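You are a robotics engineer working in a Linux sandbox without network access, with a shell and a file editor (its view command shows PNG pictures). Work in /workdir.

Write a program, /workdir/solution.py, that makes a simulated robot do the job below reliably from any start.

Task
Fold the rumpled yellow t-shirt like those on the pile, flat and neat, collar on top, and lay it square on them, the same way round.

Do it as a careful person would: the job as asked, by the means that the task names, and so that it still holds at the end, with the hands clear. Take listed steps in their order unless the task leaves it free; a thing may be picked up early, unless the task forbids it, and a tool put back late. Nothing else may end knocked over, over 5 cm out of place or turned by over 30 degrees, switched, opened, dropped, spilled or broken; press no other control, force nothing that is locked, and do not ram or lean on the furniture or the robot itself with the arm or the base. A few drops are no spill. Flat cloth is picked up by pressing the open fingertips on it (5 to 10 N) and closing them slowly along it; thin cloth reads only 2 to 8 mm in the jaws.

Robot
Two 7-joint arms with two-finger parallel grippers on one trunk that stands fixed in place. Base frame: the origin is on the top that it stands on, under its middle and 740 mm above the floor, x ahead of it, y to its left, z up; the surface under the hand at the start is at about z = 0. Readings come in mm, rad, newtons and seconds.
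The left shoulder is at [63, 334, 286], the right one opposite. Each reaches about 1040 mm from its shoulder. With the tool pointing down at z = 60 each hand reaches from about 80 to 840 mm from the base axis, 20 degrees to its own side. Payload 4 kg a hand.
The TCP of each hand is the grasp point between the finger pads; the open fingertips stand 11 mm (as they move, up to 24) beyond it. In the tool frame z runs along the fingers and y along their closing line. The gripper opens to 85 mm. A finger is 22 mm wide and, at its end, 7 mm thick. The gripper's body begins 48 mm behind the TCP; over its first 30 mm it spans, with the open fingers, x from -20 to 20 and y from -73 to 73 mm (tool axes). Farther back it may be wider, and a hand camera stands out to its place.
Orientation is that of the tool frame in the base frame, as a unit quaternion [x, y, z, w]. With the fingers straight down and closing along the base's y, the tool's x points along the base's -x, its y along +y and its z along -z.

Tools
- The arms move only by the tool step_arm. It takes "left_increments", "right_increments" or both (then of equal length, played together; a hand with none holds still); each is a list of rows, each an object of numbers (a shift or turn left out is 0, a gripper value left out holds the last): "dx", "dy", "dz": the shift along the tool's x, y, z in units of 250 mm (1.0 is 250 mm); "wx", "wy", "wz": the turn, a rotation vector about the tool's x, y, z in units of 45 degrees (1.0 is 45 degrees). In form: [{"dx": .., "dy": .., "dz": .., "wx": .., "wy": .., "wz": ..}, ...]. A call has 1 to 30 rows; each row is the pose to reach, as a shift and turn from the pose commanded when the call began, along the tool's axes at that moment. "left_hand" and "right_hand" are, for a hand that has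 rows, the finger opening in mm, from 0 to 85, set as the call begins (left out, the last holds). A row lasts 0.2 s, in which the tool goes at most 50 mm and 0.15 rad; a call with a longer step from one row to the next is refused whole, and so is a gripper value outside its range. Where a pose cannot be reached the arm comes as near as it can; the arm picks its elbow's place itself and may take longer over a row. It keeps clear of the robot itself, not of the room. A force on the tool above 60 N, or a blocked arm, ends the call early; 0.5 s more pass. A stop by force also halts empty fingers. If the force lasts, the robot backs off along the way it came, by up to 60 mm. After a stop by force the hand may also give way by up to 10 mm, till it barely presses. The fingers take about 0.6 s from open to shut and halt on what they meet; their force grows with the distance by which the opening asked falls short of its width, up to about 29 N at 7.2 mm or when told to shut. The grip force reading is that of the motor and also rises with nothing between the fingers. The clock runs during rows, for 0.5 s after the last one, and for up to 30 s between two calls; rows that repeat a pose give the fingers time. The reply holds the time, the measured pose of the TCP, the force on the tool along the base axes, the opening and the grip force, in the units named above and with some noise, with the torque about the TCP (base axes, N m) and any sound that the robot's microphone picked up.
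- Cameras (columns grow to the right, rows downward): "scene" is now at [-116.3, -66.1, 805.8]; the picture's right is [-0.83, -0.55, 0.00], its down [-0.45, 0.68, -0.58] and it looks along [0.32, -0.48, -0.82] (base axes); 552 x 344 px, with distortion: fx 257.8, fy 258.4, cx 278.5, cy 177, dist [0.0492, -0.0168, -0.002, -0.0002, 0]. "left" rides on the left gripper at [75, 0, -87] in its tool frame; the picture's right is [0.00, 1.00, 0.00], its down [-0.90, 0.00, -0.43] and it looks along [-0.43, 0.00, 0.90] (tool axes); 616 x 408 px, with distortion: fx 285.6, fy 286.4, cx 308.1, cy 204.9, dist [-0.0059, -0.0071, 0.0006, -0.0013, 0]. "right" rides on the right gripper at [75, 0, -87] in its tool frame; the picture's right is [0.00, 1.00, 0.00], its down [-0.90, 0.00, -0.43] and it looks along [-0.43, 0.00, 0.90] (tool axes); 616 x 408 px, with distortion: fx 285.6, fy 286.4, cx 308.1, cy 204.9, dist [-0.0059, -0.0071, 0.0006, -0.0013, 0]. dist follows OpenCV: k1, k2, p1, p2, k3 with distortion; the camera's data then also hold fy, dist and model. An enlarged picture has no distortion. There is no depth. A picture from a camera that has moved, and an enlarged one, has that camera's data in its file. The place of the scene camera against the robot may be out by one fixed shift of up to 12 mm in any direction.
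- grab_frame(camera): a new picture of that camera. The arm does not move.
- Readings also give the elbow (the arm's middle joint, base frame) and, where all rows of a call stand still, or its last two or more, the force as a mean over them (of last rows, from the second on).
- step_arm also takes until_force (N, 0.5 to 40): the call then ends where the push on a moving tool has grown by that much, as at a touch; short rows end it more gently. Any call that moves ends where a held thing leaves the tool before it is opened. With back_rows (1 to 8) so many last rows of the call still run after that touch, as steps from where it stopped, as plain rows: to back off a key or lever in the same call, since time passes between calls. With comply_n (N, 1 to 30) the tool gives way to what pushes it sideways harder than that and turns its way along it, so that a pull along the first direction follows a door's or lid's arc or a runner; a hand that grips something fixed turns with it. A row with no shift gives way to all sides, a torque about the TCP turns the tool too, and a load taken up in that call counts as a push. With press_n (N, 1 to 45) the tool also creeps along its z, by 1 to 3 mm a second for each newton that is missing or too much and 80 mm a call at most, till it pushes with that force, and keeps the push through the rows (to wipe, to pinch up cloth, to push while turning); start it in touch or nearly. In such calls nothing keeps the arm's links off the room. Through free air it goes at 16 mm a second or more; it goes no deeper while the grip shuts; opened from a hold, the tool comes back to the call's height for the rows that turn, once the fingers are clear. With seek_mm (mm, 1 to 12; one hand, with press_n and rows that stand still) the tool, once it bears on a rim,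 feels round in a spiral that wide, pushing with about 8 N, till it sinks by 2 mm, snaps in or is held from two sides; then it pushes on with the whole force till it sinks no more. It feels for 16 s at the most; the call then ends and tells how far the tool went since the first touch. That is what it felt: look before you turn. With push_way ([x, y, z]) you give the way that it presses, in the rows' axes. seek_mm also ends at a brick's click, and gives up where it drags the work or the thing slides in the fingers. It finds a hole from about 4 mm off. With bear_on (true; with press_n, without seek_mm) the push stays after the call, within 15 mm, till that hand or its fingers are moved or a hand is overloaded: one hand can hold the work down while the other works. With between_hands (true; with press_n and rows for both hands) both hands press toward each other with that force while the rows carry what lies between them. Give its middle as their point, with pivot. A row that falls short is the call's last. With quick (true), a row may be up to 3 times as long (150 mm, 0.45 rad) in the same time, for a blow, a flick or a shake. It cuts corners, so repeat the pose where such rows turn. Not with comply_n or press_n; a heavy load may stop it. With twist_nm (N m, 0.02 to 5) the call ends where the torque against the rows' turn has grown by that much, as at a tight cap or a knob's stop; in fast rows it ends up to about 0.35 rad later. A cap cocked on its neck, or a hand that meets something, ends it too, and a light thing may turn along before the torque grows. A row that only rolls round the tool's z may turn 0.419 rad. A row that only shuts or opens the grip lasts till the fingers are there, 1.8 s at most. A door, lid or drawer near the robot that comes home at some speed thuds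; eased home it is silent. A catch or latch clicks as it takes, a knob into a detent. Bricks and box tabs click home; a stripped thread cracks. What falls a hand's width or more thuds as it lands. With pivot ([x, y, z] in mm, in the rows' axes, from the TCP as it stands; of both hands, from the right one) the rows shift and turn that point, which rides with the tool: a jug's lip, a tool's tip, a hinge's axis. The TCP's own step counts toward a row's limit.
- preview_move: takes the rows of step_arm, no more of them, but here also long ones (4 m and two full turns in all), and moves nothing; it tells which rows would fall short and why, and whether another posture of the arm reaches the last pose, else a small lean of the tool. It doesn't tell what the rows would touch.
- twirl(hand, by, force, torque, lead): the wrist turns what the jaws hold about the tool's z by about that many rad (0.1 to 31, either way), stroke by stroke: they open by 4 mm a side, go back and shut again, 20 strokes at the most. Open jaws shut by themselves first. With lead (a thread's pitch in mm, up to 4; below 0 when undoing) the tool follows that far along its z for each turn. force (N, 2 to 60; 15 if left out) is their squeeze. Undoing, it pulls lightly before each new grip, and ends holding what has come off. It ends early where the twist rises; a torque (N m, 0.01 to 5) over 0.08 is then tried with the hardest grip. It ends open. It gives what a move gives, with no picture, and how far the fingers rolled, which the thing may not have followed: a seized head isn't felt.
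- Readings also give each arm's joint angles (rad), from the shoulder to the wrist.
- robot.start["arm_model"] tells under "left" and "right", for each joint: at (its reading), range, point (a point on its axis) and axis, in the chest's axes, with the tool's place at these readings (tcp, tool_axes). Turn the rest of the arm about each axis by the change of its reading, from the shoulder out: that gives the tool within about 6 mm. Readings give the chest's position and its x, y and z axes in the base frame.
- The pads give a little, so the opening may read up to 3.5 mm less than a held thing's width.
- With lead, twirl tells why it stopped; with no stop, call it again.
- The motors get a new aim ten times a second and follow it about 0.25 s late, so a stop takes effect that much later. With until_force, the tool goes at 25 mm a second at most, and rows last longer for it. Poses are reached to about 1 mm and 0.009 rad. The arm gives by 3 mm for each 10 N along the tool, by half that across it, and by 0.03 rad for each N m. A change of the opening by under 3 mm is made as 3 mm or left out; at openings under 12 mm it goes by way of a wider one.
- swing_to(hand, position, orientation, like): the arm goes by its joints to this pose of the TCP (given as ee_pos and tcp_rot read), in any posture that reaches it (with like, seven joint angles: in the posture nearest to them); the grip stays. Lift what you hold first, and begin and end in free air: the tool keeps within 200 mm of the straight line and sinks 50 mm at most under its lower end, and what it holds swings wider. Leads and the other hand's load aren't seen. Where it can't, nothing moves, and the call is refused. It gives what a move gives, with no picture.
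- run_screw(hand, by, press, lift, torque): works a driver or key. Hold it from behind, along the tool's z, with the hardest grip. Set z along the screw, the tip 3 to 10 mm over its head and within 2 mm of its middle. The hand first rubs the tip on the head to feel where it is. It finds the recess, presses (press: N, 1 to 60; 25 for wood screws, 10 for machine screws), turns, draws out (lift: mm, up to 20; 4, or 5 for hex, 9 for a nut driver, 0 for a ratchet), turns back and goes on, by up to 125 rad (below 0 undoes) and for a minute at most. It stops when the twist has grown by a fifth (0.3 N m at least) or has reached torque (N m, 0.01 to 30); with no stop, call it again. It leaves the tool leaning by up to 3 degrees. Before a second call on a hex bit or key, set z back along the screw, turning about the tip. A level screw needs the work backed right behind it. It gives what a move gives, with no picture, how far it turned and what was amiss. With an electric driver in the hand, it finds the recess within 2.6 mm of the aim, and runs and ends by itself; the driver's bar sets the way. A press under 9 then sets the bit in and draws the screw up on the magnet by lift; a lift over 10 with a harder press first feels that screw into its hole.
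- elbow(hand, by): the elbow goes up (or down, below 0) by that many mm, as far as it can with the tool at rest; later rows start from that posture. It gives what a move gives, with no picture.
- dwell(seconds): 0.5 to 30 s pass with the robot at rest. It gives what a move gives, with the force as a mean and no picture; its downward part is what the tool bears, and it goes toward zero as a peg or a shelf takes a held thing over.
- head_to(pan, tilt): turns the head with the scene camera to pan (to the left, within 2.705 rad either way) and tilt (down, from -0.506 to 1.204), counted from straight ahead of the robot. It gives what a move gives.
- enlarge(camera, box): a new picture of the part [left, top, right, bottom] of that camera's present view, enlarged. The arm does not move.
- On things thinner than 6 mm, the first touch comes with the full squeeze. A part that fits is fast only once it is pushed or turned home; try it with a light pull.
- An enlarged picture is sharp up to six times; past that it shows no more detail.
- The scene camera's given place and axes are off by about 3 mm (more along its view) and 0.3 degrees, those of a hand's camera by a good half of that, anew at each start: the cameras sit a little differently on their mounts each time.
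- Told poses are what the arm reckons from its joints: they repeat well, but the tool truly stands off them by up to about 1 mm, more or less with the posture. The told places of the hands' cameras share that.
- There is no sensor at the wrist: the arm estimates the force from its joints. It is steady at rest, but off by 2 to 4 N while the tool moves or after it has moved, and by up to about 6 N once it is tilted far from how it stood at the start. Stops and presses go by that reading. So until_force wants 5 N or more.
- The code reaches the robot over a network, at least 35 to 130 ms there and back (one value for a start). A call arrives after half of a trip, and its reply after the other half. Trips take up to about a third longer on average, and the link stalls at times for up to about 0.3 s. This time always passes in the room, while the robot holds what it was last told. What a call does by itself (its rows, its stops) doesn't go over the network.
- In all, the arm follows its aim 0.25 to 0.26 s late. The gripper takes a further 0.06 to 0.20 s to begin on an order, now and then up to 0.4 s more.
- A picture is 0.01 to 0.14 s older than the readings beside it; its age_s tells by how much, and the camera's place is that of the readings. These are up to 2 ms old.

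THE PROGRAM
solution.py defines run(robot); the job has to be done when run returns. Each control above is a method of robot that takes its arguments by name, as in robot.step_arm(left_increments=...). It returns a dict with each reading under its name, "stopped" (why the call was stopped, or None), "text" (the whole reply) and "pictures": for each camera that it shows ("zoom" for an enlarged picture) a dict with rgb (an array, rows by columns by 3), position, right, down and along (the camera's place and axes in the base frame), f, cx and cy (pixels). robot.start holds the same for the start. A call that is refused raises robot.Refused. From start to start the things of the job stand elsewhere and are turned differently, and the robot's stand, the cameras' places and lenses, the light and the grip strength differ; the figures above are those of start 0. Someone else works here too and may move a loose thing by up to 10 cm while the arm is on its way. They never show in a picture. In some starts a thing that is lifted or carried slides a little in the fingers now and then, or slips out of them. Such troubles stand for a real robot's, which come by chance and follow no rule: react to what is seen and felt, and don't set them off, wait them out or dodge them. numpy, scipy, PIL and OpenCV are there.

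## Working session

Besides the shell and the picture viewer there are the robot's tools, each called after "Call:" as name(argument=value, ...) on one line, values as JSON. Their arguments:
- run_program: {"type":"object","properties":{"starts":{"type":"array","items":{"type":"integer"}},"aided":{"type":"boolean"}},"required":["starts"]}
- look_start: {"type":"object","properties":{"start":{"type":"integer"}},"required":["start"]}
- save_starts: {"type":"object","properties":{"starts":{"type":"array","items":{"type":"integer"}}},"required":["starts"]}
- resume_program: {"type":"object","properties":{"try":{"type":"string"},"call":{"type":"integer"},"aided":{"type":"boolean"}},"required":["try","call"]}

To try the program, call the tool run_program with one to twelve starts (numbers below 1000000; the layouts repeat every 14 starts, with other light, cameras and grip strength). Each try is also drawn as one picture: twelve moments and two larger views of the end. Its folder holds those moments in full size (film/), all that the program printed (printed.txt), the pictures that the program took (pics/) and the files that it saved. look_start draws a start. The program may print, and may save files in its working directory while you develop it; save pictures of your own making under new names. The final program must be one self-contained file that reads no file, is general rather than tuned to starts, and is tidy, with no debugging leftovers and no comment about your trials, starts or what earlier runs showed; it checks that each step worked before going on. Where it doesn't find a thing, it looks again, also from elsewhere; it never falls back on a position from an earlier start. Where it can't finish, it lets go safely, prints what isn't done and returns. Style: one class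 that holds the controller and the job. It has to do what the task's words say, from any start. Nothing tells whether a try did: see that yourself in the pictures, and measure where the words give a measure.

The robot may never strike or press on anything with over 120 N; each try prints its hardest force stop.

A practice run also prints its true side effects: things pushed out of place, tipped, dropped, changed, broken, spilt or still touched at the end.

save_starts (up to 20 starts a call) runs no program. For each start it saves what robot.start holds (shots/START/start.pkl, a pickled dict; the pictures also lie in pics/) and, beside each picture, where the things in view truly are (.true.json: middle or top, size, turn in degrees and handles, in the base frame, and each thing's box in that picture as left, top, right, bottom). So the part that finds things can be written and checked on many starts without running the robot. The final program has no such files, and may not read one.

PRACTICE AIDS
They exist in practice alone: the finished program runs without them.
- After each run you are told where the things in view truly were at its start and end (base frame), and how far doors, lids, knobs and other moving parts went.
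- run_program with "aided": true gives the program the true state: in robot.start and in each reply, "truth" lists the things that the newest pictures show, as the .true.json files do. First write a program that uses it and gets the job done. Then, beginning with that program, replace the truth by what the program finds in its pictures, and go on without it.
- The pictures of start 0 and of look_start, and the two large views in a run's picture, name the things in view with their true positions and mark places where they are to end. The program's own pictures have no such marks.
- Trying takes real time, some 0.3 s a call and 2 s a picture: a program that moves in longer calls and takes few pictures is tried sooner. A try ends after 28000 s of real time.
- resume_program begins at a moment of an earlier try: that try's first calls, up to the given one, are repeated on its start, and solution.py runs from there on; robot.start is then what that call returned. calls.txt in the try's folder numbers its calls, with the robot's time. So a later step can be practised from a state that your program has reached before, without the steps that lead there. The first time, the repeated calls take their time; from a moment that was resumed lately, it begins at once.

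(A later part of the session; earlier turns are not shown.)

Call:
run_program(starts=[102,116,130,144,158,104,106,108,109,100,105,111], aided=true)

```text
start 102: the program ran to its end; ended at 1195 s after 481 calls; force stops 1, the hardest at 60 N; side effects: print tee is still touched; picture: runs/040_start102/film.png
truly, at the start (base frame, mm): yellow t-shirt middle [324.0, -465.0, 26.0], its own corners (two of the hem, then the upper outer ends) [[307.0, -457.0, 1.0], [334.0, -518.0, 1.0], [352.0, -556.0, 5.0], [266.0, -385.0, 1.0]], the middle of its top edge [311.0, -580.0, 1.0], 24% lying open; folded yellow t-shirt middle [582.0, -485.0, 31.0], turned 1.0 degrees; leaf practice frame middle [578.0, 139.0, 25.0], turned 90.0 degrees; heart practice frame middle [581.0, -187.0, 25.0], turned 90.0 degrees; folded yellow t-shirt middle [589.0, -474.0, 10.0], turned -1.0 degrees
truly, at the end (base frame, mm): yellow t-shirt middle [232.0, -34.0, 6.0], its own corners (two of the hem, then the upper outer ends) [[381.0, 145.0, 13.0], [386.0, -158.0, 14.0], [139.0, -246.0, 1.0], [107.0, 176.0, 13.0]], the middle of its top edge [44.0, -65.0, 3.0], 82% lying open
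Trying again: the shirt slipped out of the fingers.
Trying again: the shirt slipped out of the fingers.
Attempt 1 failed: the shirt would not lie flat.
Not done: the shirt does not lie neatly folded on the pile.

start 116: the program ran to its end; ended at 713 s after 296 calls; force stops 0; side effects: heart frame was pushed out of place; picture: runs/040_start116/film.png
truly, at the start (base frame, mm): yellow t-shirt middle [324.0, -465.0, 26.0], its own corners (two of the hem, then the upper outer ends) [[307.0, -457.0, 1.0], [334.0, -518.0, 1.0], [352.0, -556.0, 5.0], [266.0, -385.0, 1.0]], the middle of its top edge [311.0, -580.0, 1.0], 24% lying open; folded yellow t-shirt middle [582.0, -485.0, 31.0], turned 1.0 degrees; folded yellow t-shirt middle [589.0, -474.0, 10.0], turned -1.0 degrees; heart practice frame middle [581.0, -187.0, 25.0], turned 90.0 degrees; leaf practice frame middle [578.0, 139.0, 25.0], turned 90.0 degrees
truly, at the end (base frame, mm): yellow t-shirt middle [581.0, -509.0, 54.0], its own corners (two of the hem, then the upper outer ends) [[536.0, -430.0, 55.0], [648.0, -436.0, 43.0], [576.0, -459.0, 61.0], [556.0, -493.0, 47.0]], the middle of its top edge [564.0, -388.0, 43.0], 29% lying open
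truly, parts that move: staple gun lever turns from 0 (shut) to 20 (open) degrees: -0 at the start, -0 to -0 on the way, -0 at the end
The shirt lies folded on the pile.

start 130: the program ran to its end; ended at 1016 s after 407 calls; force stops 0; side effects: none; picture: runs/040_start130/film.png
truly, at the start (base frame, mm): yellow t-shirt middle [324.0, -465.0, 26.0], its own corners (two of the hem, then the upper outer ends) [[307.0, -457.0, 1.0], [334.0, -517.0, 1.0], [352.0, -556.0, 5.0], [266.0, -385.0, 1.0]], the middle of its top edge [312.0, -579.0, 1.0], 24% lying open; folded yellow t-shirt middle [582.0, -485.0, 31.0], turned 1.0 degrees; folded yellow t-shirt middle [589.0, -474.0, 10.0], turned -1.0 degrees; heart practice frame middle [581.0, -186.0, 25.0], turned 90.0 degrees; leaf practice frame middle [578.0, 139.0, 25.0], turned 90.0 degrees
truly, at the end (base frame, mm): yellow t-shirt middle [227.0, 23.0, 9.0], its own corners (two of the hem, then the upper outer ends) [[128.0, 216.0, 28.0], [189.0, 244.0, 22.0], [291.0, -83.0, 10.0], [195.0, -87.0, 34.0]], the middle of its top edge [324.0, -148.0, 3.0], 49% lying open
truly, parts that move: staple gun lever turns from 0 (shut) to 20 (open) degrees: -0 at the start, -0 to -0 on the way, -0 at the end
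Trying again: something is in the way of the fingers.
Attempt 1 failed: the folded shirt is not neat.
Trying again: an arm was held up.
Attempt 2 failed: an arm was held up.
Not done: the shirt does not lie neatly folded on the pile.

start 144: the program ran to its end; ended at 747 s after 300 calls; force stops 0; side effects: none; picture: runs/040_start144/film.png
truly, at the start (base frame, mm): yellow t-shirt middle [324.0, -465.0, 26.0], its own corners (two of the hem, then the upper outer ends) [[307.0, -457.0, 1.0], [334.0, -518.0, 1.0], [352.0, -556.0, 5.0], [266.0, -385.0, 1.0]], the middle of its top edge [311.0, -580.0, 1.0], 24% lying open; heart practice frame middle [581.0, -187.0, 25.0], turned 90.0 degrees; leaf practice frame middle [578.0, 139.0, 25.0], turned 90.0 degrees; folded yellow t-shirt middle [582.0, -485.0, 31.0], turned 1.0 degrees; folded yellow t-shirt middle [589.0, -474.0, 10.0], turned -1.0 degrees
truly, at the end (base frame, mm): yellow t-shirt middle [551.0, -542.0, 42.0], its own corners (two of the hem, then the upper outer ends) [[500.0, -453.0, 24.0], [597.0, -462.0, 46.0], [565.0, -483.0, 60.0], [496.0, -508.0, 44.0]], the middle of its top edge [563.0, -438.0, 43.0], 25% lying open
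truly, parts that move: staple gun lever turns from 0 (shut) to 20 (open) degrees: -0 at the start, -0 to -0 on the way, -0 at the end
Attempt 1 failed: the print of the shirt does not lie like those on the pile.
Attempt 2 failed: a pinch did not catch the cloth.
Not done: the shirt does not lie neatly folded on the pile.

start 158: the program ran to its end; ended at 800 s after 348 calls; force stops 0; side effects: print pile was pushed out of place; picture: runs/040_start158/film.png
truly, at the start (base frame, mm): yellow t-shirt middle [324.0, -465.0, 26.0], its own corners (two of the hem, then the upper outer ends) [[307.0, -457.0, 1.0], [334.0, -518.0, 1.0], [352.0, -556.0, 5.0], [266.0, -385.0, 1.0]], the middle of its top edge [311.0, -580.0, 1.0], 24% lying open; folded yellow t-shirt middle [582.0, -485.0, 31.0], turned 1.0 degrees; folded yellow t-shirt middle [589.0, -474.0, 10.0], turned -1.0 degrees; heart practice frame middle [581.0, -187.0, 25.0], turned 90.0 degrees; leaf practice frame middle [578.0, 139.0, 25.0], turned 90.0 degrees
truly, at the end (base frame, mm): yellow t-shirt middle [343.0, -512.0, 52.0], its own corners (two of the hem, then the upper outer ends) [[286.0, -434.0, 43.0], [436.0, -441.0, 53.0], [324.0, -447.0, 53.0], [346.0, -520.0, 49.0]], the middle of its top edge [314.0, -384.0, 38.0], 30% lying open
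truly, parts that move: staple gun lever turns from 0 (shut) to 20 (open) degrees: -0 at the start, -0 to -0 on the way, -0 at the end
Attempt 1 failed: the print of the shirt does not lie like those on the pile.
Trying again: the side of the pile is out of reach.
Trying again: the side of the pile is out of reach.
Trying again: the side of the pile is out of reach.
Trying again: the side of the pile is out of reach.
Not done: the pile would not slide. The pile is not back in its place.

start 104: the program ran to its end; ended at 743 s after 306 calls; force stops 0; side effects: none; picture: runs/040_start104/film.png
truly, at the start (base frame, mm): yellow t-shirt middle [377.0, -485.0, 26.0], its own corners (two of the hem, then the upper outer ends) [[358.0, -486.0, 1.0], [412.0, -525.0, 1.0], [447.0, -549.0, 5.0], [287.0, -445.0, 1.0]], the middle of its top edge [424.0, -590.0, 1.0], 24% lying open; heart practice frame middle [681.0, -187.0, 25.0], turned 90.0 degrees; leaf practice frame middle [678.0, 139.0, 25.0], turned 90.0 degrees; folded yellow t-shirt middle [682.0, -485.0, 31.0], turned 1.0 degrees; folded yellow t-shirt middle [689.0, -474.0, 10.0], turned -1.0 degrees
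truly, at the end (base frame, mm): yellow t-shirt middle [682.0, -503.0, 52.0], its own corners (two of the hem, then the upper outer ends) [[658.0, -412.0, 44.0], [746.0, -426.0, 46.0], [745.0, -453.0, 57.0], [643.0, -469.0, 51.0]], the middle of its top edge [680.0, -379.0, 43.0], 28% lying open
The shirt lies folded on the pile.

start 106: the program ran to its end; ended at 650 s after 271 calls; force stops 0; side effects: none; picture: runs/040_start106/film.png
truly, at the start (base frame, mm): yellow t-shirt middle [404.0, -424.0, 26.0], its own corners (two of the hem, then the upper outer ends) [[386.0, -417.0, 1.0], [420.0, -475.0, 1.0], [441.0, -511.0, 5.0], [338.0, -350.0, 1.0]], the middle of its top edge [403.0, -539.0, 1.0], 24% lying open; folded yellow t-shirt middle [682.0, -485.0, 31.0], turned 1.0 degrees; folded yellow t-shirt middle [689.0, -474.0, 10.0], turned -1.0 degrees; heart practice frame middle [681.0, -187.0, 25.0], turned 90.0 degrees; leaf practice frame middle [678.0, 139.0, 25.0], turned 90.0 degrees
truly, at the end (base frame, mm): yellow t-shirt middle [684.0, -501.0, 53.0], its own corners (two of the hem, then the upper outer ends) [[630.0, -429.0, 43.0], [737.0, -428.0, 47.0], [700.0, -430.0, 47.0], [646.0, -474.0, 58.0]], the middle of its top edge [698.0, -375.0, 41.0], 30% lying open
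The shirt lies folded on the pile.

start 108: the program ran to its end; ended at 1780 s after 770 calls; force stops 0; side effects: none; picture: runs/040_start108/film.png
truly, at the start (base frame, mm): yellow t-shirt middle [366.0, -445.0, 26.0], its own corners (two of the hem, then the upper outer ends) [[347.0, -445.0, 1.0], [399.0, -486.0, 1.0], [433.0, -511.0, 5.0], [277.0, -400.0, 1.0]], the middle of its top edge [408.0, -551.0, 1.0], 24% lying open; folded yellow t-shirt middle [682.0, -485.0, 31.0], turned 1.0 degrees; folded yellow t-shirt middle [689.0, -474.0, 10.0], turned -1.0 degrees; heart practice frame middle [681.0, -186.0, 25.0], turned 90.0 degrees; leaf practice frame middle [678.0, 140.0, 25.0], turned 90.0 degrees
truly, at the end (base frame, mm): yellow t-shirt middle [702.0, -472.0, 53.0], its own corners (two of the hem, then the upper outer ends) [[671.0, -380.0, 48.0], [765.0, -379.0, 45.0], [759.0, -446.0, 50.0], [643.0, -441.0, 57.0]], the middle of its top edge [690.0, -356.0, 43.0], 28% lying open
Trying again: the shirt slipped out of the fingers.
Attempt 1 failed: the print of the shirt does not lie like those on the pile.
The shirt lies folded on the pile.

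start 109: the program ran to its end; ended at 796 s after 316 calls; force stops 0; side effects: none; picture: runs/040_start109/film.png
truly, at the start (base frame, mm): yellow t-shirt middle [505.0, -504.0, 26.0], its own corners (two of the hem, then the upper outer ends) [[487.0, -497.0, 1.0], [522.0, -554.0, 1.0], [544.0, -590.0, 5.0], [438.0, -431.0, 1.0]], the middle of its top edge [507.0, -619.0, 1.0], 24% lying open; folded yellow t-shirt middle [782.0, -584.0, 31.0], turned 1.0 degrees; folded yellow t-shirt middle [790.0, -574.0, 10.0], turned -1.0 degrees
truly, at the end (base frame, mm): yellow t-shirt middle [786.0, -593.0, 53.0], its own corners (two of the hem, then the upper outer ends) [[727.0, -520.0, 46.0], [826.0, -497.0, 48.0], [834.0, -586.0, 57.0], [736.0, -547.0, 56.0]], the middle of its top edge [800.0, -472.0, 43.0], 29% lying open
The shirt lies folded on the pile.

start 100: the program ran to its end; ended at 1334 s after 566 calls; force stops 0; side effects: none; picture: runs/040_start100/film.png
truly, at the start (base frame, mm): yellow t-shirt middle [574.0, 393.0, 26.0], its own corners (two of the hem, then the upper outer ends) [[567.0, 375.0, 1.0], [625.0, 408.0, 1.0], [661.0, 430.0, 5.0], [500.0, 327.0, 1.0]], the middle of its top edge [689.0, 392.0, 1.0], 24% lying open; heart practice frame middle [387.0, 681.0, 25.0], turned 180.0 degrees; punch needle middle [447.0, 875.0, 11.0], turned -178.0 degrees; folded yellow t-shirt middle [685.0, 681.0, 31.0], turned 91.0 degrees; folded yellow t-shirt middle [674.0, 689.0, 10.0], turned 89.0 degrees; punch needle middle [447.0, 927.0, 11.0], turned 176.0 degrees; maple punch needle middle [581.0, -86.0, 11.0], turned 155.0 degrees; leaf practice frame middle [61.0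, 678.0, 25.0], turned 180.0 degrees; staple gun lever middle [164.0, 955.0, 103.0], turned to -0.0 degrees (shut 0.0, open 20.0); punch needle middle [447.0, 979.0, 11.0], turned 180.0 degrees
truly, at the end (base frame, mm): yellow t-shirt middle [704.0, 689.0, 53.0], its own corners (two of the hem, then the upper outer ends) [[616.0, 628.0, 45.0], [598.0, 724.0, 43.0], [677.0, 735.0, 51.0], [693.0, 641.0, 59.0]], the middle of its top edge [583.0, 717.0, 43.0], 28% lying open
truly, parts that move: staple gun lever turns from 0 (shut) to 20 (open) degrees: -0 at the start, -0 to -0 on the way, -0 at the end
Attempt 1 failed: the folded shirt is not neat.
The shirt lies folded on the pile.

start 105: the program ran to its end; ended at 688 s after 280 calls; force stops 0; side effects: none; picture: runs/040_start105/film.png
truly, at the start (base frame, mm): yellow t-shirt middle [597.0, 374.0, 26.0], its own corners (two of the hem, then the upper outer ends) [[593.0, 355.0, 1.0], [646.0, 396.0, 1.0], [679.0, 422.0, 5.0], [532.0, 299.0, 1.0]], the middle of its top edge [711.0, 388.0, 1.0], 24% lying open; heart practice frame middle [337.0, 681.0, 25.0], turned 180.0 degrees; maple punch needle middle [531.0, -86.0, 11.0], turned 155.0 degrees; folded yellow t-shirt middle [635.0, 681.0, 31.0], turned 91.0 degrees; folded yellow t-shirt middle [624.0, 689.0, 10.0], turned 89.0 degrees; yarn ball middle [455.0, -252.0, 34.0], turned -150.0 degrees
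truly, at the end (base frame, mm): yellow t-shirt middle [652.0, 682.0, 53.0], its own corners (two of the hem, then the upper outer ends) [[564.0, 639.0, 48.0], [562.0, 733.0, 45.0], [622.0, 724.0, 54.0], [662.0, 663.0, 50.0]], the middle of its top edge [528.0, 692.0, 43.0], 29% lying open
The shirt lies folded on the pile.

start 111: the program ran to its end; ended at 1075 s after 437 calls; force stops 0; side effects: none; picture: runs/040_start111/film.png
truly, at the start (base frame, mm): yellow t-shirt middle [583.0, 379.0, 26.0], its own corners (two of the hem, then the upper outer ends) [[571.0, 364.0, 1.0], [636.0, 379.0, 1.0], [677.0, 389.0, 5.0], [493.0, 338.0, 1.0]], the middle of its top edge [692.0, 344.0, 1.0], 24% lying open; heart practice frame middle [387.0, 681.0, 25.0], turned 180.0 degrees; folded yellow t-shirt middle [685.0, 681.0, 31.0], turned 91.0 degrees; folded yellow t-shirt middle [674.0, 689.0, 10.0], turned 89.0 degrees; maple punch needle middle [581.0, -86.0, 11.0], turned 155.0 degrees; yarn ball middle [505.0, -252.0, 34.0], turned -150.0 degrees; punch needle middle [447.0, 875.0, 11.0], turned -178.0 degrees
truly, at the end (base frame, mm): yellow t-shirt middle [702.0, 695.0, 53.0], its own corners (two of the hem, then the upper outer ends) [[612.0, 648.0, 46.0], [610.0, 745.0, 45.0], [688.0, 736.0, 55.0], [674.0, 648.0, 52.0]], the middle of its top edge [584.0, 713.0, 43.0], 28% lying open
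Attempt 1 failed: the folded shirt is not neat.
The shirt lies folded on the pile.
```

```bash
cd /workdir; cp dev/core.py dev/core_v9.py; cat dev/moves.sh; dev/moves.sh 040 2>&1 | cut -c1-260 | head -80
```

```text
#!/bin/bash
for d in /workdir/runs/$1_*; do echo "== $(basename $d): $(grep -E '< (smooth|open_up|misfit)|TROUBLE|> (fold_sides|stack|clear_pile)' $d/log.txt | sed -E 's/ +< (smooth) /S:/; s/ +< open_up //; s/, onto the working place| to work/W/; s/ +< misfit /misfit=/; s/.*> (fold_sides|stack|clear_pile).*/\1/; s/ +TROUBLE in ([a-z_]+).*/!\1/' | tr '\n' ' ') $(tail -1 $d/log.txt | cut -c1-9)"; done
== 040_start100: tip pair pair hemW S:hem S:shoulders S:hemW fold_sides !check_packet !fold_in_half !attempt tip pair pair pair tip pair hemW S:shoulders S:hemW fold_sides stack misfit=8.71  END 5252.
== 040_start102: tip pair hemW S:hemW S:hemW !lift !lay_face_down !smooth tip pair pair hemW tip pair hemW pair pair hemW !lift !open_up tip pair pair pair !spread_out !attempt  END 5089.
== 040_start104: tip pair S:hem S:shoulders S:hemW S:hemW fold_sides stack misfit=11.68  END 2745.
== 040_start105: tip pair hemW S:hem S:shoulders S:hemW fold_sides stack misfit=9.37  END 2582.
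== 040_start106: tip pair S:hem S:hemW fold_sides stack misfit=12.02  END 2519.
== 040_start108: tip pair shoulders !lift !lay_face_down !smooth tip pair pair hemW fold_sides stack !misfit !attempt !locate_pile clear_pile tip pair pair pair tip pair pair S:shoulders S:hemW fold_sides stack misfit=12.00  END 6517.
== 040_start109: tip pair pair shoulders S:shoulders S:hemW fold_sides stack misfit=7.51  END 2810.
== 040_start111: tip pair hem S:shoulders S:hemW fold_sides !check_packet !fold_in_half !attempt tip pair pair S:shoulders S:hemW fold_sides stack misfit=11.06  END 4395.
== 040_start116: tip pair hemW S:hemW S:hemW fold_sides stack misfit=10.03  END 2813.
== 040_start130: tip pair hemW S:hemW !pinch !lift !lay_face_down !smooth S:hemW fold_sides !check_packet !fold_in_half !attempt tip !finish_lay !lay_down !open_up tip pair pair hemW fold_sides !fold !fold_in_half !attempt  END 4201.
== 040_start144: tip pair hemW S:hemW S:hemW fold_sides stack !misfit !attempt clear_pile !pinch !draw_out !clear_pile !attempt  END 3521.
== 040_start158: tip pair hemW S:hemW S:shoulders S:hemW S:hemW fold_sides stack !misfit !attempt !push !push !push !push !slide !return_pile  END 3319.
```

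```bash
cd /workdir; cat dev/stackv.py; cat dev/shots.py; ls runs/040_start116 runs/040_start116/pics | head -70
```

```text
"""Face-down packet, the shirt on the pile at the berth, and at home, with the pile's true outline."""
import sys,re; sys.path.insert(0,'/workdir/dev')
from viz import *
ims=[];nm=[]
for run in sys.argv[2:]:
    fs=[x for x in sorted(glob.glob(f'/workdir/runs/{run}/pics/*.png')) if '/000_' not in x]
    L=open(f'/workdir/runs/{run}/log.txt').read().split('\n'); n=-1; pile=None; want=[]
    for l in L:
        if ' picture ' in l: n+=1
        m=re.search(r'TRUTH pile \[([-\d.]+), ([-\d.]+), 3[01].0\] ([-\d.]+)',l)
        if m: pile=(float(m[1]),float(m[2]),np.radians(float(m[3]))+np.pi/2)
        m=re.search(r'state namespace\(frame=array\(\[([^\]]*)\]',l)
        if m and 'TRUTH' not in ''.join(L): pile=tuple(map(float,m[1].split(',')))
        if '< check_packet' in l: want.append((n,np.array(re.findall(r'\[([^\]]*)\]',l)[-1].split(),float),16,'down'))
        if '< misfit' in l or 'TROUBLE in misfit' in l: want.append((n,pile,54,l.strip()[2:16]))
    if not any(w[2]>20 for w in want): continue
    want.append((n,pile,54,'home'))
    for n,fr,z,name in want:
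        c=load(fs[n]); x,y,a=fr; r=0.8; H=200
        im=ortho(c,x-H,x+H,y-H,y+H,z=z,res=r,grid=False)
        k=im.shape[0]/2; im=cv2.warpAffine(im,cv2.getRotationMatrix2D((k,k),-np.degrees(a),1),im.shape[:2]); k=int(k)
        cv2.rectangle(im,(k-118,k-143),(k+118,k+143),(0,255,255),1)
        ims.append(im[k-190:k+190,k-160:k+160].copy()); nm.append(run[4:]+' '+name)
sheet(ims,int(sys.argv[1]),'/workdir/v/s.png',nm)
import sys,glob,cv2,numpy as np
rows=[]
sc=float(sys.argv[1]); cols=int(sys.argv[2])
for d in sys.argv[3:]:
    fs=sorted(glob.glob(f'/workdir/runs/{d}/shot*.png'))
    ims=[cv2.resize(cv2.imread(f),None,fx=sc,fy=sc,interpolation=cv2.INTER_AREA) for f in fs]
    if not ims: continue
    cv2.putText(ims[0],d,(3,ims[0].shape[0]-6),0,0.5,(0,255,255),1)
    while len(ims)%cols: ims.append(np.zeros_like(ims[0]))
    rows+=[np.hstack(ims[i:i+cols]) for i in range(0,len(ims),cols)]
cv2.imwrite('/workdir/v/s.png',np.vstack(rows))
runs/040_start116:
calls.txt
film
film.png
log.txt
pics
printed.txt
room.png
shot01.png
shot02.png
shot03.png
shot04.png
shot05.png
shot06.png
shot07.png
shot08.png
shot09.png
solution.py
state.pkl

runs/040_start116/pics:
000_left.json
000_left.png
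000_right.json
000_right.png
000_scene.json
000_scene.png
009_scene.json
009_scene.png
014_right.json
014_right.png
020_right.json
020_right.png
026_right.json
026_right.png
051_left.json
051_left.png
076_left.json
076_left.png
082_left.json
082_left.png
108_left.json
108_left.png
131_left.json
131_left.png
153_left.json
153_left.png
173_left.json
173_left.png
193_left.json
193_left.png
215_right.json
215_right.png
221_right.json
221_right.png
235_right.json
235_right.png
249_right.json
249_right.png
307_right.json
307_right.png
321_right.json
321_right.png
335_right.json
335_right.png
340_right.json
340_right.png
```

```bash
cd /workdir; export OMP_NUM_THREADS=1; rm -f v/s.png; python3 dev/stackv.py 6 040_start100 040_start104 040_start105 040_start106 040_start108 040_start109 040_start111 040_start116 040_start144 040_start158; ls v/s.png
```

```text
v/s.png
```

View /workdir/v/s.png

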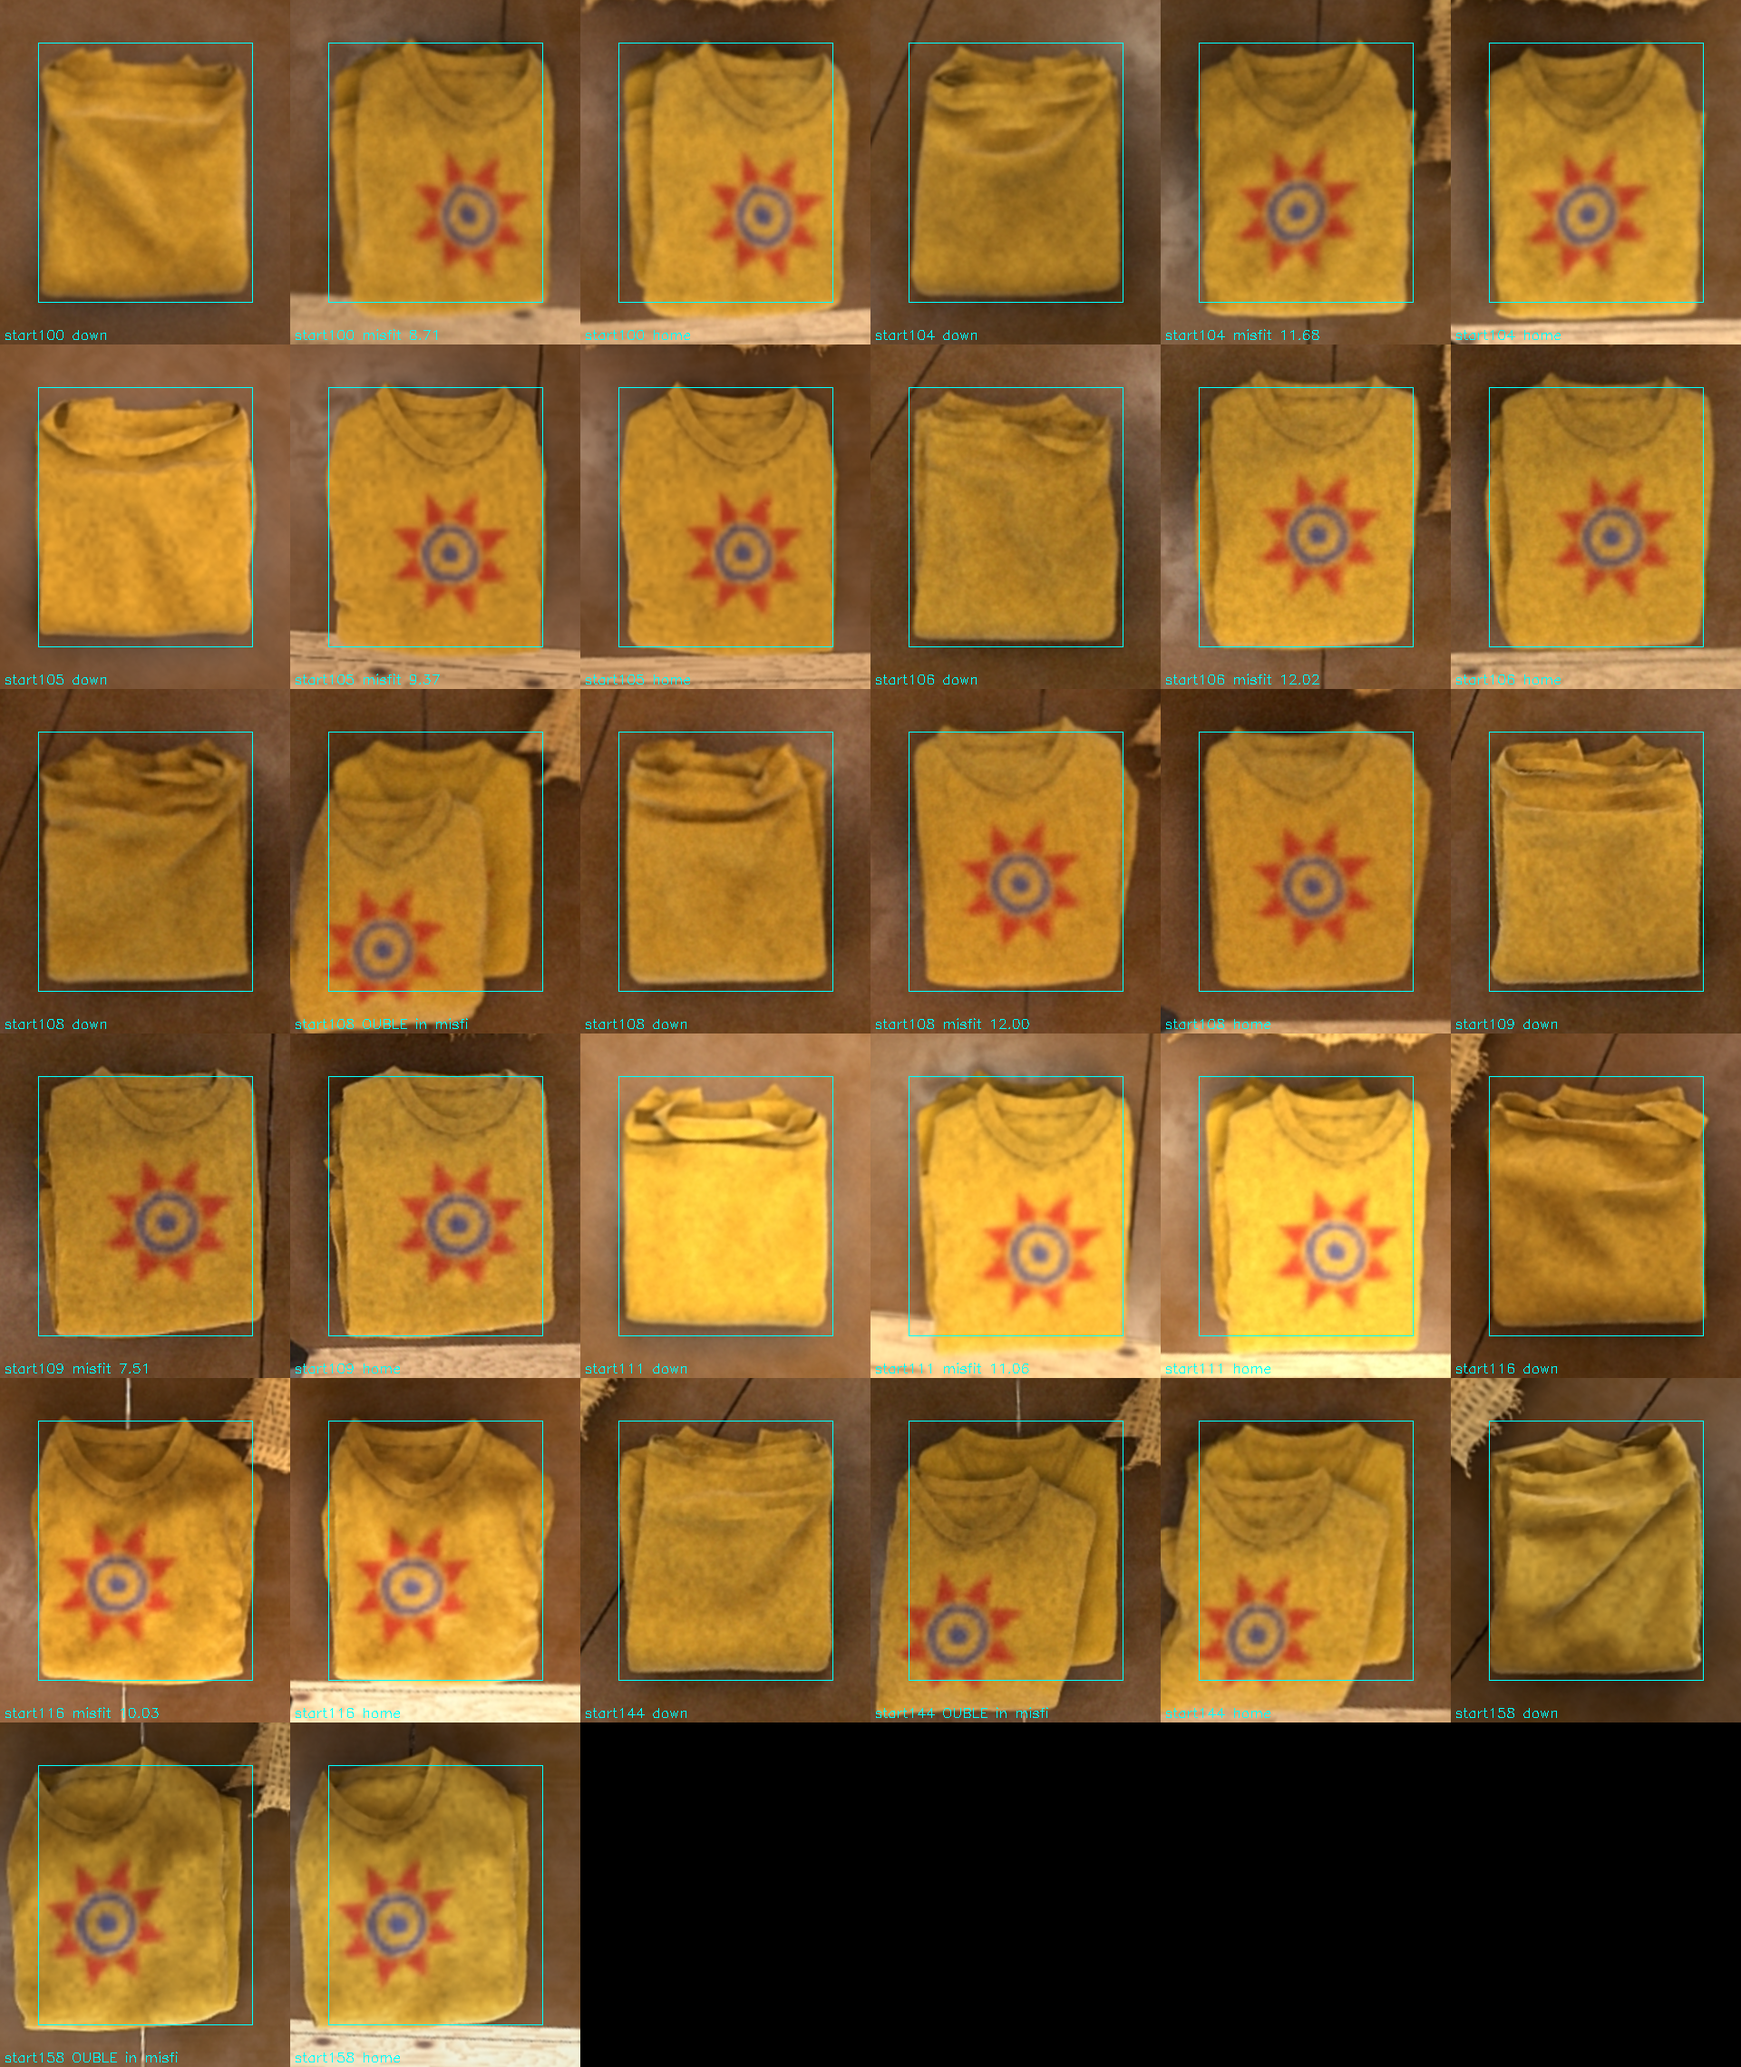

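```bash
cd /workdir; for s in 108 144; do echo == $s; awk '/> turn_over/{c++} c==1{print; if (/> pat/) exit}' runs/040_start$s/log.txt | cut -c1-330; done
```

```text
== 108
[664s 2495r] > turn_over ({area=34992.00 box=((326.62, -90.29), (179.49, 211.62), 21.94) middle=[323. -83.] squareness=0.92 ink=0.00}, [326.62 -90.29  -1.19])
[664s 2496r] > pinch ({cost=80.07}, 44)
  #278 [668.0] swin 0 {'hand': 'left'} |l [189, 198, 540] F=[1.5, 0.7, 0.7] w=26.0 g=0.0 j=[0.4, -0.4, -0.0, 1.5, -0.2, 1.8, -0.9] 
  #279 [670.9] swin 0 {'hand': 'right'} |r [152, -171, 540] F=[1.2, 0.3, 1.1] w=85.2 g=0.2 j=[0.9, -0.5, -0.0, 1.5, -0.1, 1.8, -0.6] 
  #280 [672.2] step 3 {'quick': True, 'left_hand': 44.0, 'right_hand': 44.0} |l [361, 24, 490] F=[0.9, 0.5, -0.9] w=44.0 g=0.0 j=[0.5, 0.3, -0.1, 1.0, -0.3, 1.8, -1.1] |r [223, -42, 490] F=[1.3, -0.1, 0.0] w=44.4 g=0.2 j=[0.9, -0.1, -0.3, 1.4, 0.2, 1.6, -0.8] 
  #281 [674.6] step 9 {} |l [362, 22, 108] F=[0.3, 0.7, -0.1] w=44.0 g=0.0 j=[0.5, 0.6, -0.2, 1.9, -0.2, 0.7, -0.9] |r [222, -39, 108] F=[0.9, -0.3, 1.8] w=44.4 g=0.1 j=[1.4, 0.4, 0.0, 2.3, 0.8, 0.5, -1.7] 
  #282 [675.8] step 3 {} |l [363, 22, 28] F=[0.8, 1.1, 0.2] w=44.0 g=0.3 j=[0.4, 0.8, -0.2, 1.9, -0.3, 0.6, -0.7] |r [223, -39, 29] F=[0.1, 0.4, 1.8] w=44.8 g=0.3 j=[1.5, 0.6, 0.2, 2.3, 1.0, 0.2, -1.9] 
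  #283 [677.0] step 3 {'press_n': 7} |l [363, 22, 27] F=[0.8, 2.9, 7.0] w=44.8 g=1.6 j=[0.4, 0.8, -0.2, 1.9, -0.3, 0.6, -0.7] |r [223, -39, 27] F=[-0.7, -0.4, 6.9] w=44.8 g=0.4 j=[1.5, 0.6, 0.2, 2.3, 1.0, 0.2, -1.9] 
  #284 [678.4] step 2 {'press_n': 7, 'left_hand': 0.0, 'right_hand': 0.0} |l [363, 21, 28] F=[0.0, -0.9, 8.0] w=6.4 g=26.1 j=[0.4, 0.8, -0.2, 1.9, -0.3, 0.6, -0.7] |r [223, -40, 31] F=[2.7, -3.4, 9.7] w=7.2 g=26.1 j=[1.5, 0.6, 0.2, 2.3, 1.0, 0.2, -1.9] 
   poses {'left': array([362.84,  22.63,  28.  ,   3.52,  -0.21,  -0.22]), 'right': array([222.97, -38.57,  28.  ,   3.52,   0.3 ,  -0.01])}
  #285 [682.2] step 16 {} |l [520, -140, 280] F=[0.6, 0.2, -2.0] w=6.0 g=26.1 j=[0.6, 0.9, -0.2, 0.6, -0.1, 1.6, -0.7] |r [369, -140, 283] F=[0.7, -1.6, -0.6] w=6.4 g=25.9 j=[0.9, 0.1, -0.0, 1.9, 0.5, 1.1, -1.1] 
  #286 [684.4] step 8 {} |l [520, -140, 281] F=[0.1, 0.1, -1.6] w=6.0 g=26.0 j=[0.6, 0.9, -0.2, 0.6, -0.1, 1.6, -0.7] |r [369, -140, 284] F=[1.0, -2.0, -0.7] w=6.4 g=26.0 j=[0.9, 0.1, -0.0, 1.9, 0.5, 1.1, -1.1] 
  #287 [689.3] step 21 {} |l [520, -362, 100] F=[2.0, 0.6, 0.6] w=6.0 g=25.8 j=[0.8, 1.3, -0.2, 0.3, -0.2, 1.1, -0.8] |r [376, -364, 103] F=[-0.4, -2.1, 0.0] w=6.0 g=26.0 j=[0.6, 0.4, 0.3, 2.5, 1.2, 0.5, -1.5] 
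  #288 [690.4] dwel  {'seconds': 0.5} 
  #289 [691.7] step 2 {'left_hand': 26.0, 'right_hand': 26.0} |l [521, -362, 100] F=[1.6, 0.7, 0.1] w=26.0 g=0.0 j=[0.8, 1.3, -0.2, 0.3, -0.2, 1.1, -0.8] |r [377, -363, 104] F=[0.2, -1.2, -0.3] w=26.0 g=0.1 j=[0.6, 0.4, 0.3, 2.5, 1.2, 0.5, -1.5] 
  #290 [693.8] step 3 {} |l [521, -360, 180] F=[2.2, 0.5, 1.5] w=26.0 g=0.0 j=[0.8, 1.1, -0.2, 0.5, -0.2, 1.0, -0.8] |r [376, -370, 184] F=[0.3, -1.6, 0.9] w=26.0 g=0.1 j=[-0.1, 0.0, -0.1, 2.4, 0.3, 0.5, -0.3] 
  #291 [698.6] step 10 {'quick': True} |l [163, 172, 538] F=[0.7, -0.3, 0.7] w=26.0 g=0.1 j=[1.0, -0.4, 0.0, 1.5, -0.0, 1.8, -1.0] |r [244, -357, 537] F=[0.8, -0.3, -0.9] w=26.0 g=0.0 j=[-0.2, -0.4, 0.0, 1.4, -0.1, 1.8, 0.2] 
[699s 2767r] > pat ()
== 144
[512s 2083r] > turn_over ({area=37460.00 box=((284.86, -36.77), (190.01, 213.51), 32.28) middle=[278. -33.] squareness=0.92 ink=0.00}, [284.86 -36.77  -1.01])
[512s 2083r] > pinch ({cost=69.93}, 44)
  #204 [516.8] swin 0 {'hand': 'left'} |l [187, 197, 540] F=[-0.4, 3.7, -0.5] w=26.5 g=0.0 j=[0.5, -0.4, 0.0, 1.5, -0.2, 1.8, -1.1] 
  #205 [519.6] swin 0 {'hand': 'right'} |r [122, -156, 540] F=[1.8, -1.5, 0.3] w=85.1 g=0.0 j=[0.9, -0.4, -0.0, 1.4, -0.2, 1.9, -0.4] 
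  #206 [521.3] step 2 {'quick': True, 'left_hand': 44.0, 'right_hand': 44.0} |l [300, 80, 490] F=[-0.1, 2.8, -1.0] w=44.5 g=0.1 j=[0.5, 0.1, -0.1, 1.2, -0.2, 1.9, -1.3] |r [166, -4, 490] F=[0.3, -1.7, 1.1] w=43.9 g=0.1 j=[0.9, -0.1, -0.6, 1.4, 0.2, 1.6, -0.9] 
  #207 [523.6] step 9 {} |l [301, 83, 108] F=[0.0, 0.4, 0.3] w=44.5 g=0.1 j=[0.3, 0.5, -0.2, 2.1, -0.4, 0.7, -0.7] |r [169, -1, 108] F=[0.0, -1.6, 2.0] w=43.9 g=0.1 j=[1.0, 0.5, -0.5, 2.1, 0.6, 0.7, -1.4] 
  #208 [524.8] step 3 {} |l [301, 82, 28] F=[-1.2, 2.4, 1.0] w=44.5 g=0.6 j=[0.3, 0.7, -0.3, 2.2, -0.5, 0.4, -0.6] |r [169, -1, 28] F=[0.4, -1.1, 2.9] w=43.9 g=0.9 j=[1.2, 0.6, -0.3, 2.2, 0.9, 0.5, -1.7] 
  #209 [525.9] step 3 {'press_n': 7} |l [301, 82, 27] F=[0.3, 3.6, 6.8] w=44.5 g=0.5 j=[0.3, 0.7, -0.3, 2.2, -0.5, 0.4, -0.6] |r [169, -1, 27] F=[0.0, -0.7, 5.7] w=44.5 g=0.6 j=[1.2, 0.6, -0.3, 2.2, 0.9, 0.5, -1.7] 
  #210 [527.8] step 2 {'press_n': 7, 'left_hand': 0.0, 'right_hand': 0.0} |l [301, 81, 28] F=[-1.7, 1.0, 7.6] w=6.8 g=16.0 j=[0.3, 0.7, -0.3, 2.2, -0.5, 0.4, -0.6] |r [170, -1, 32] F=[1.7, -0.7, 9.5] w=6.5 g=36.8 j=[1.2, 0.6, -0.3, 2.2, 0.9, 0.5, -1.7] 
   poses {'left': array([300.99,  82.41,  28.  ,   3.7 ,  -0.23,  -0.29]), 'right': array([169.29,  -0.98,  28.  ,   3.7 ,   0.18,  -0.03])}
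  #211 [532.3] step 18 {} |l [427, -146, 284] F=[-0.7, 1.9, -0.2] w=6.5 g=15.4 j=[0.7, 0.7, -0.1, 0.9, -0.2, 1.5, -0.8] |r [275, -146, 286] F=[-2.0, -1.6, 1.9] w=5.9 g=36.6 j=[0.8, 0.0, -0.3, 2.0, 0.4, 1.3, -1.2] 
  #212 [534.4] step 8 {} |l [427, -146, 285] F=[-1.6, 2.4, -0.7] w=6.5 g=14.9 j=[0.7, 0.7, -0.1, 0.9, -0.2, 1.5, -0.8] |r [275, -145, 286] F=[-1.9, -1.4, 1.9] w=5.9 g=36.5 j=[0.8, 0.0, -0.3, 2.0, 0.4, 1.3, -1.2] 
  #213 [539.2] step 21 {} |l [426, -369, 105] F=[-2.0, 1.4, 1.3] w=6.5 g=15.1 j=[0.9, 1.3, -0.2, 0.3, -0.4, 1.3, -0.8] |r [279, -369, 106] F=[-2.2, -0.6, 2.0] w=5.6 g=36.8 j=[0.4, 0.4, 0.0, 2.5, 0.7, 0.7, -1.1] 
  #214 [540.5] step 2 {'left_hand': 26.0, 'right_hand': 26.0} |l [427, -369, 104] F=[-1.3, 1.3, 1.0] w=26.5 g=0.1 j=[0.9, 1.3, -0.2, 0.3, -0.4, 1.3, -0.8] |r [278, -368, 106] F=[-1.8, -1.2, 1.5] w=25.6 g=0.0 j=[0.5, 0.4, 0.0, 2.5, 0.7, 0.7, -1.1] 
  #215 [541.7] step 3 {} |l [427, -367, 184] F=[-0.5, 1.1, 0.3] w=26.5 g=0.0 j=[0.8, 1.2, -0.2, 0.5, -0.4, 1.2, -0.8] |r [276, -372, 187] F=[-0.5, -0.1, 1.5] w=25.6 g=0.0 j=[0.3, -0.1, 0.0, 2.5, 0.5, 0.8, -0.6] 
  #216 [545.7] step 9 {'quick': True} |l [148, 165, 539] F=[0.2, 2.5, -0.4] w=26.5 g=0.2 j=[1.1, -0.4, 0.2, 1.4, -0.1, 1.9, -1.0] |r [245, -370, 537] F=[-0.2, -0.4, 2.4] w=25.6 g=0.0 j=[0.4, -0.4, 0.2, 1.4, 0.1, 1.8, -0.1] 
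[546s 2407r] > pat ()
```

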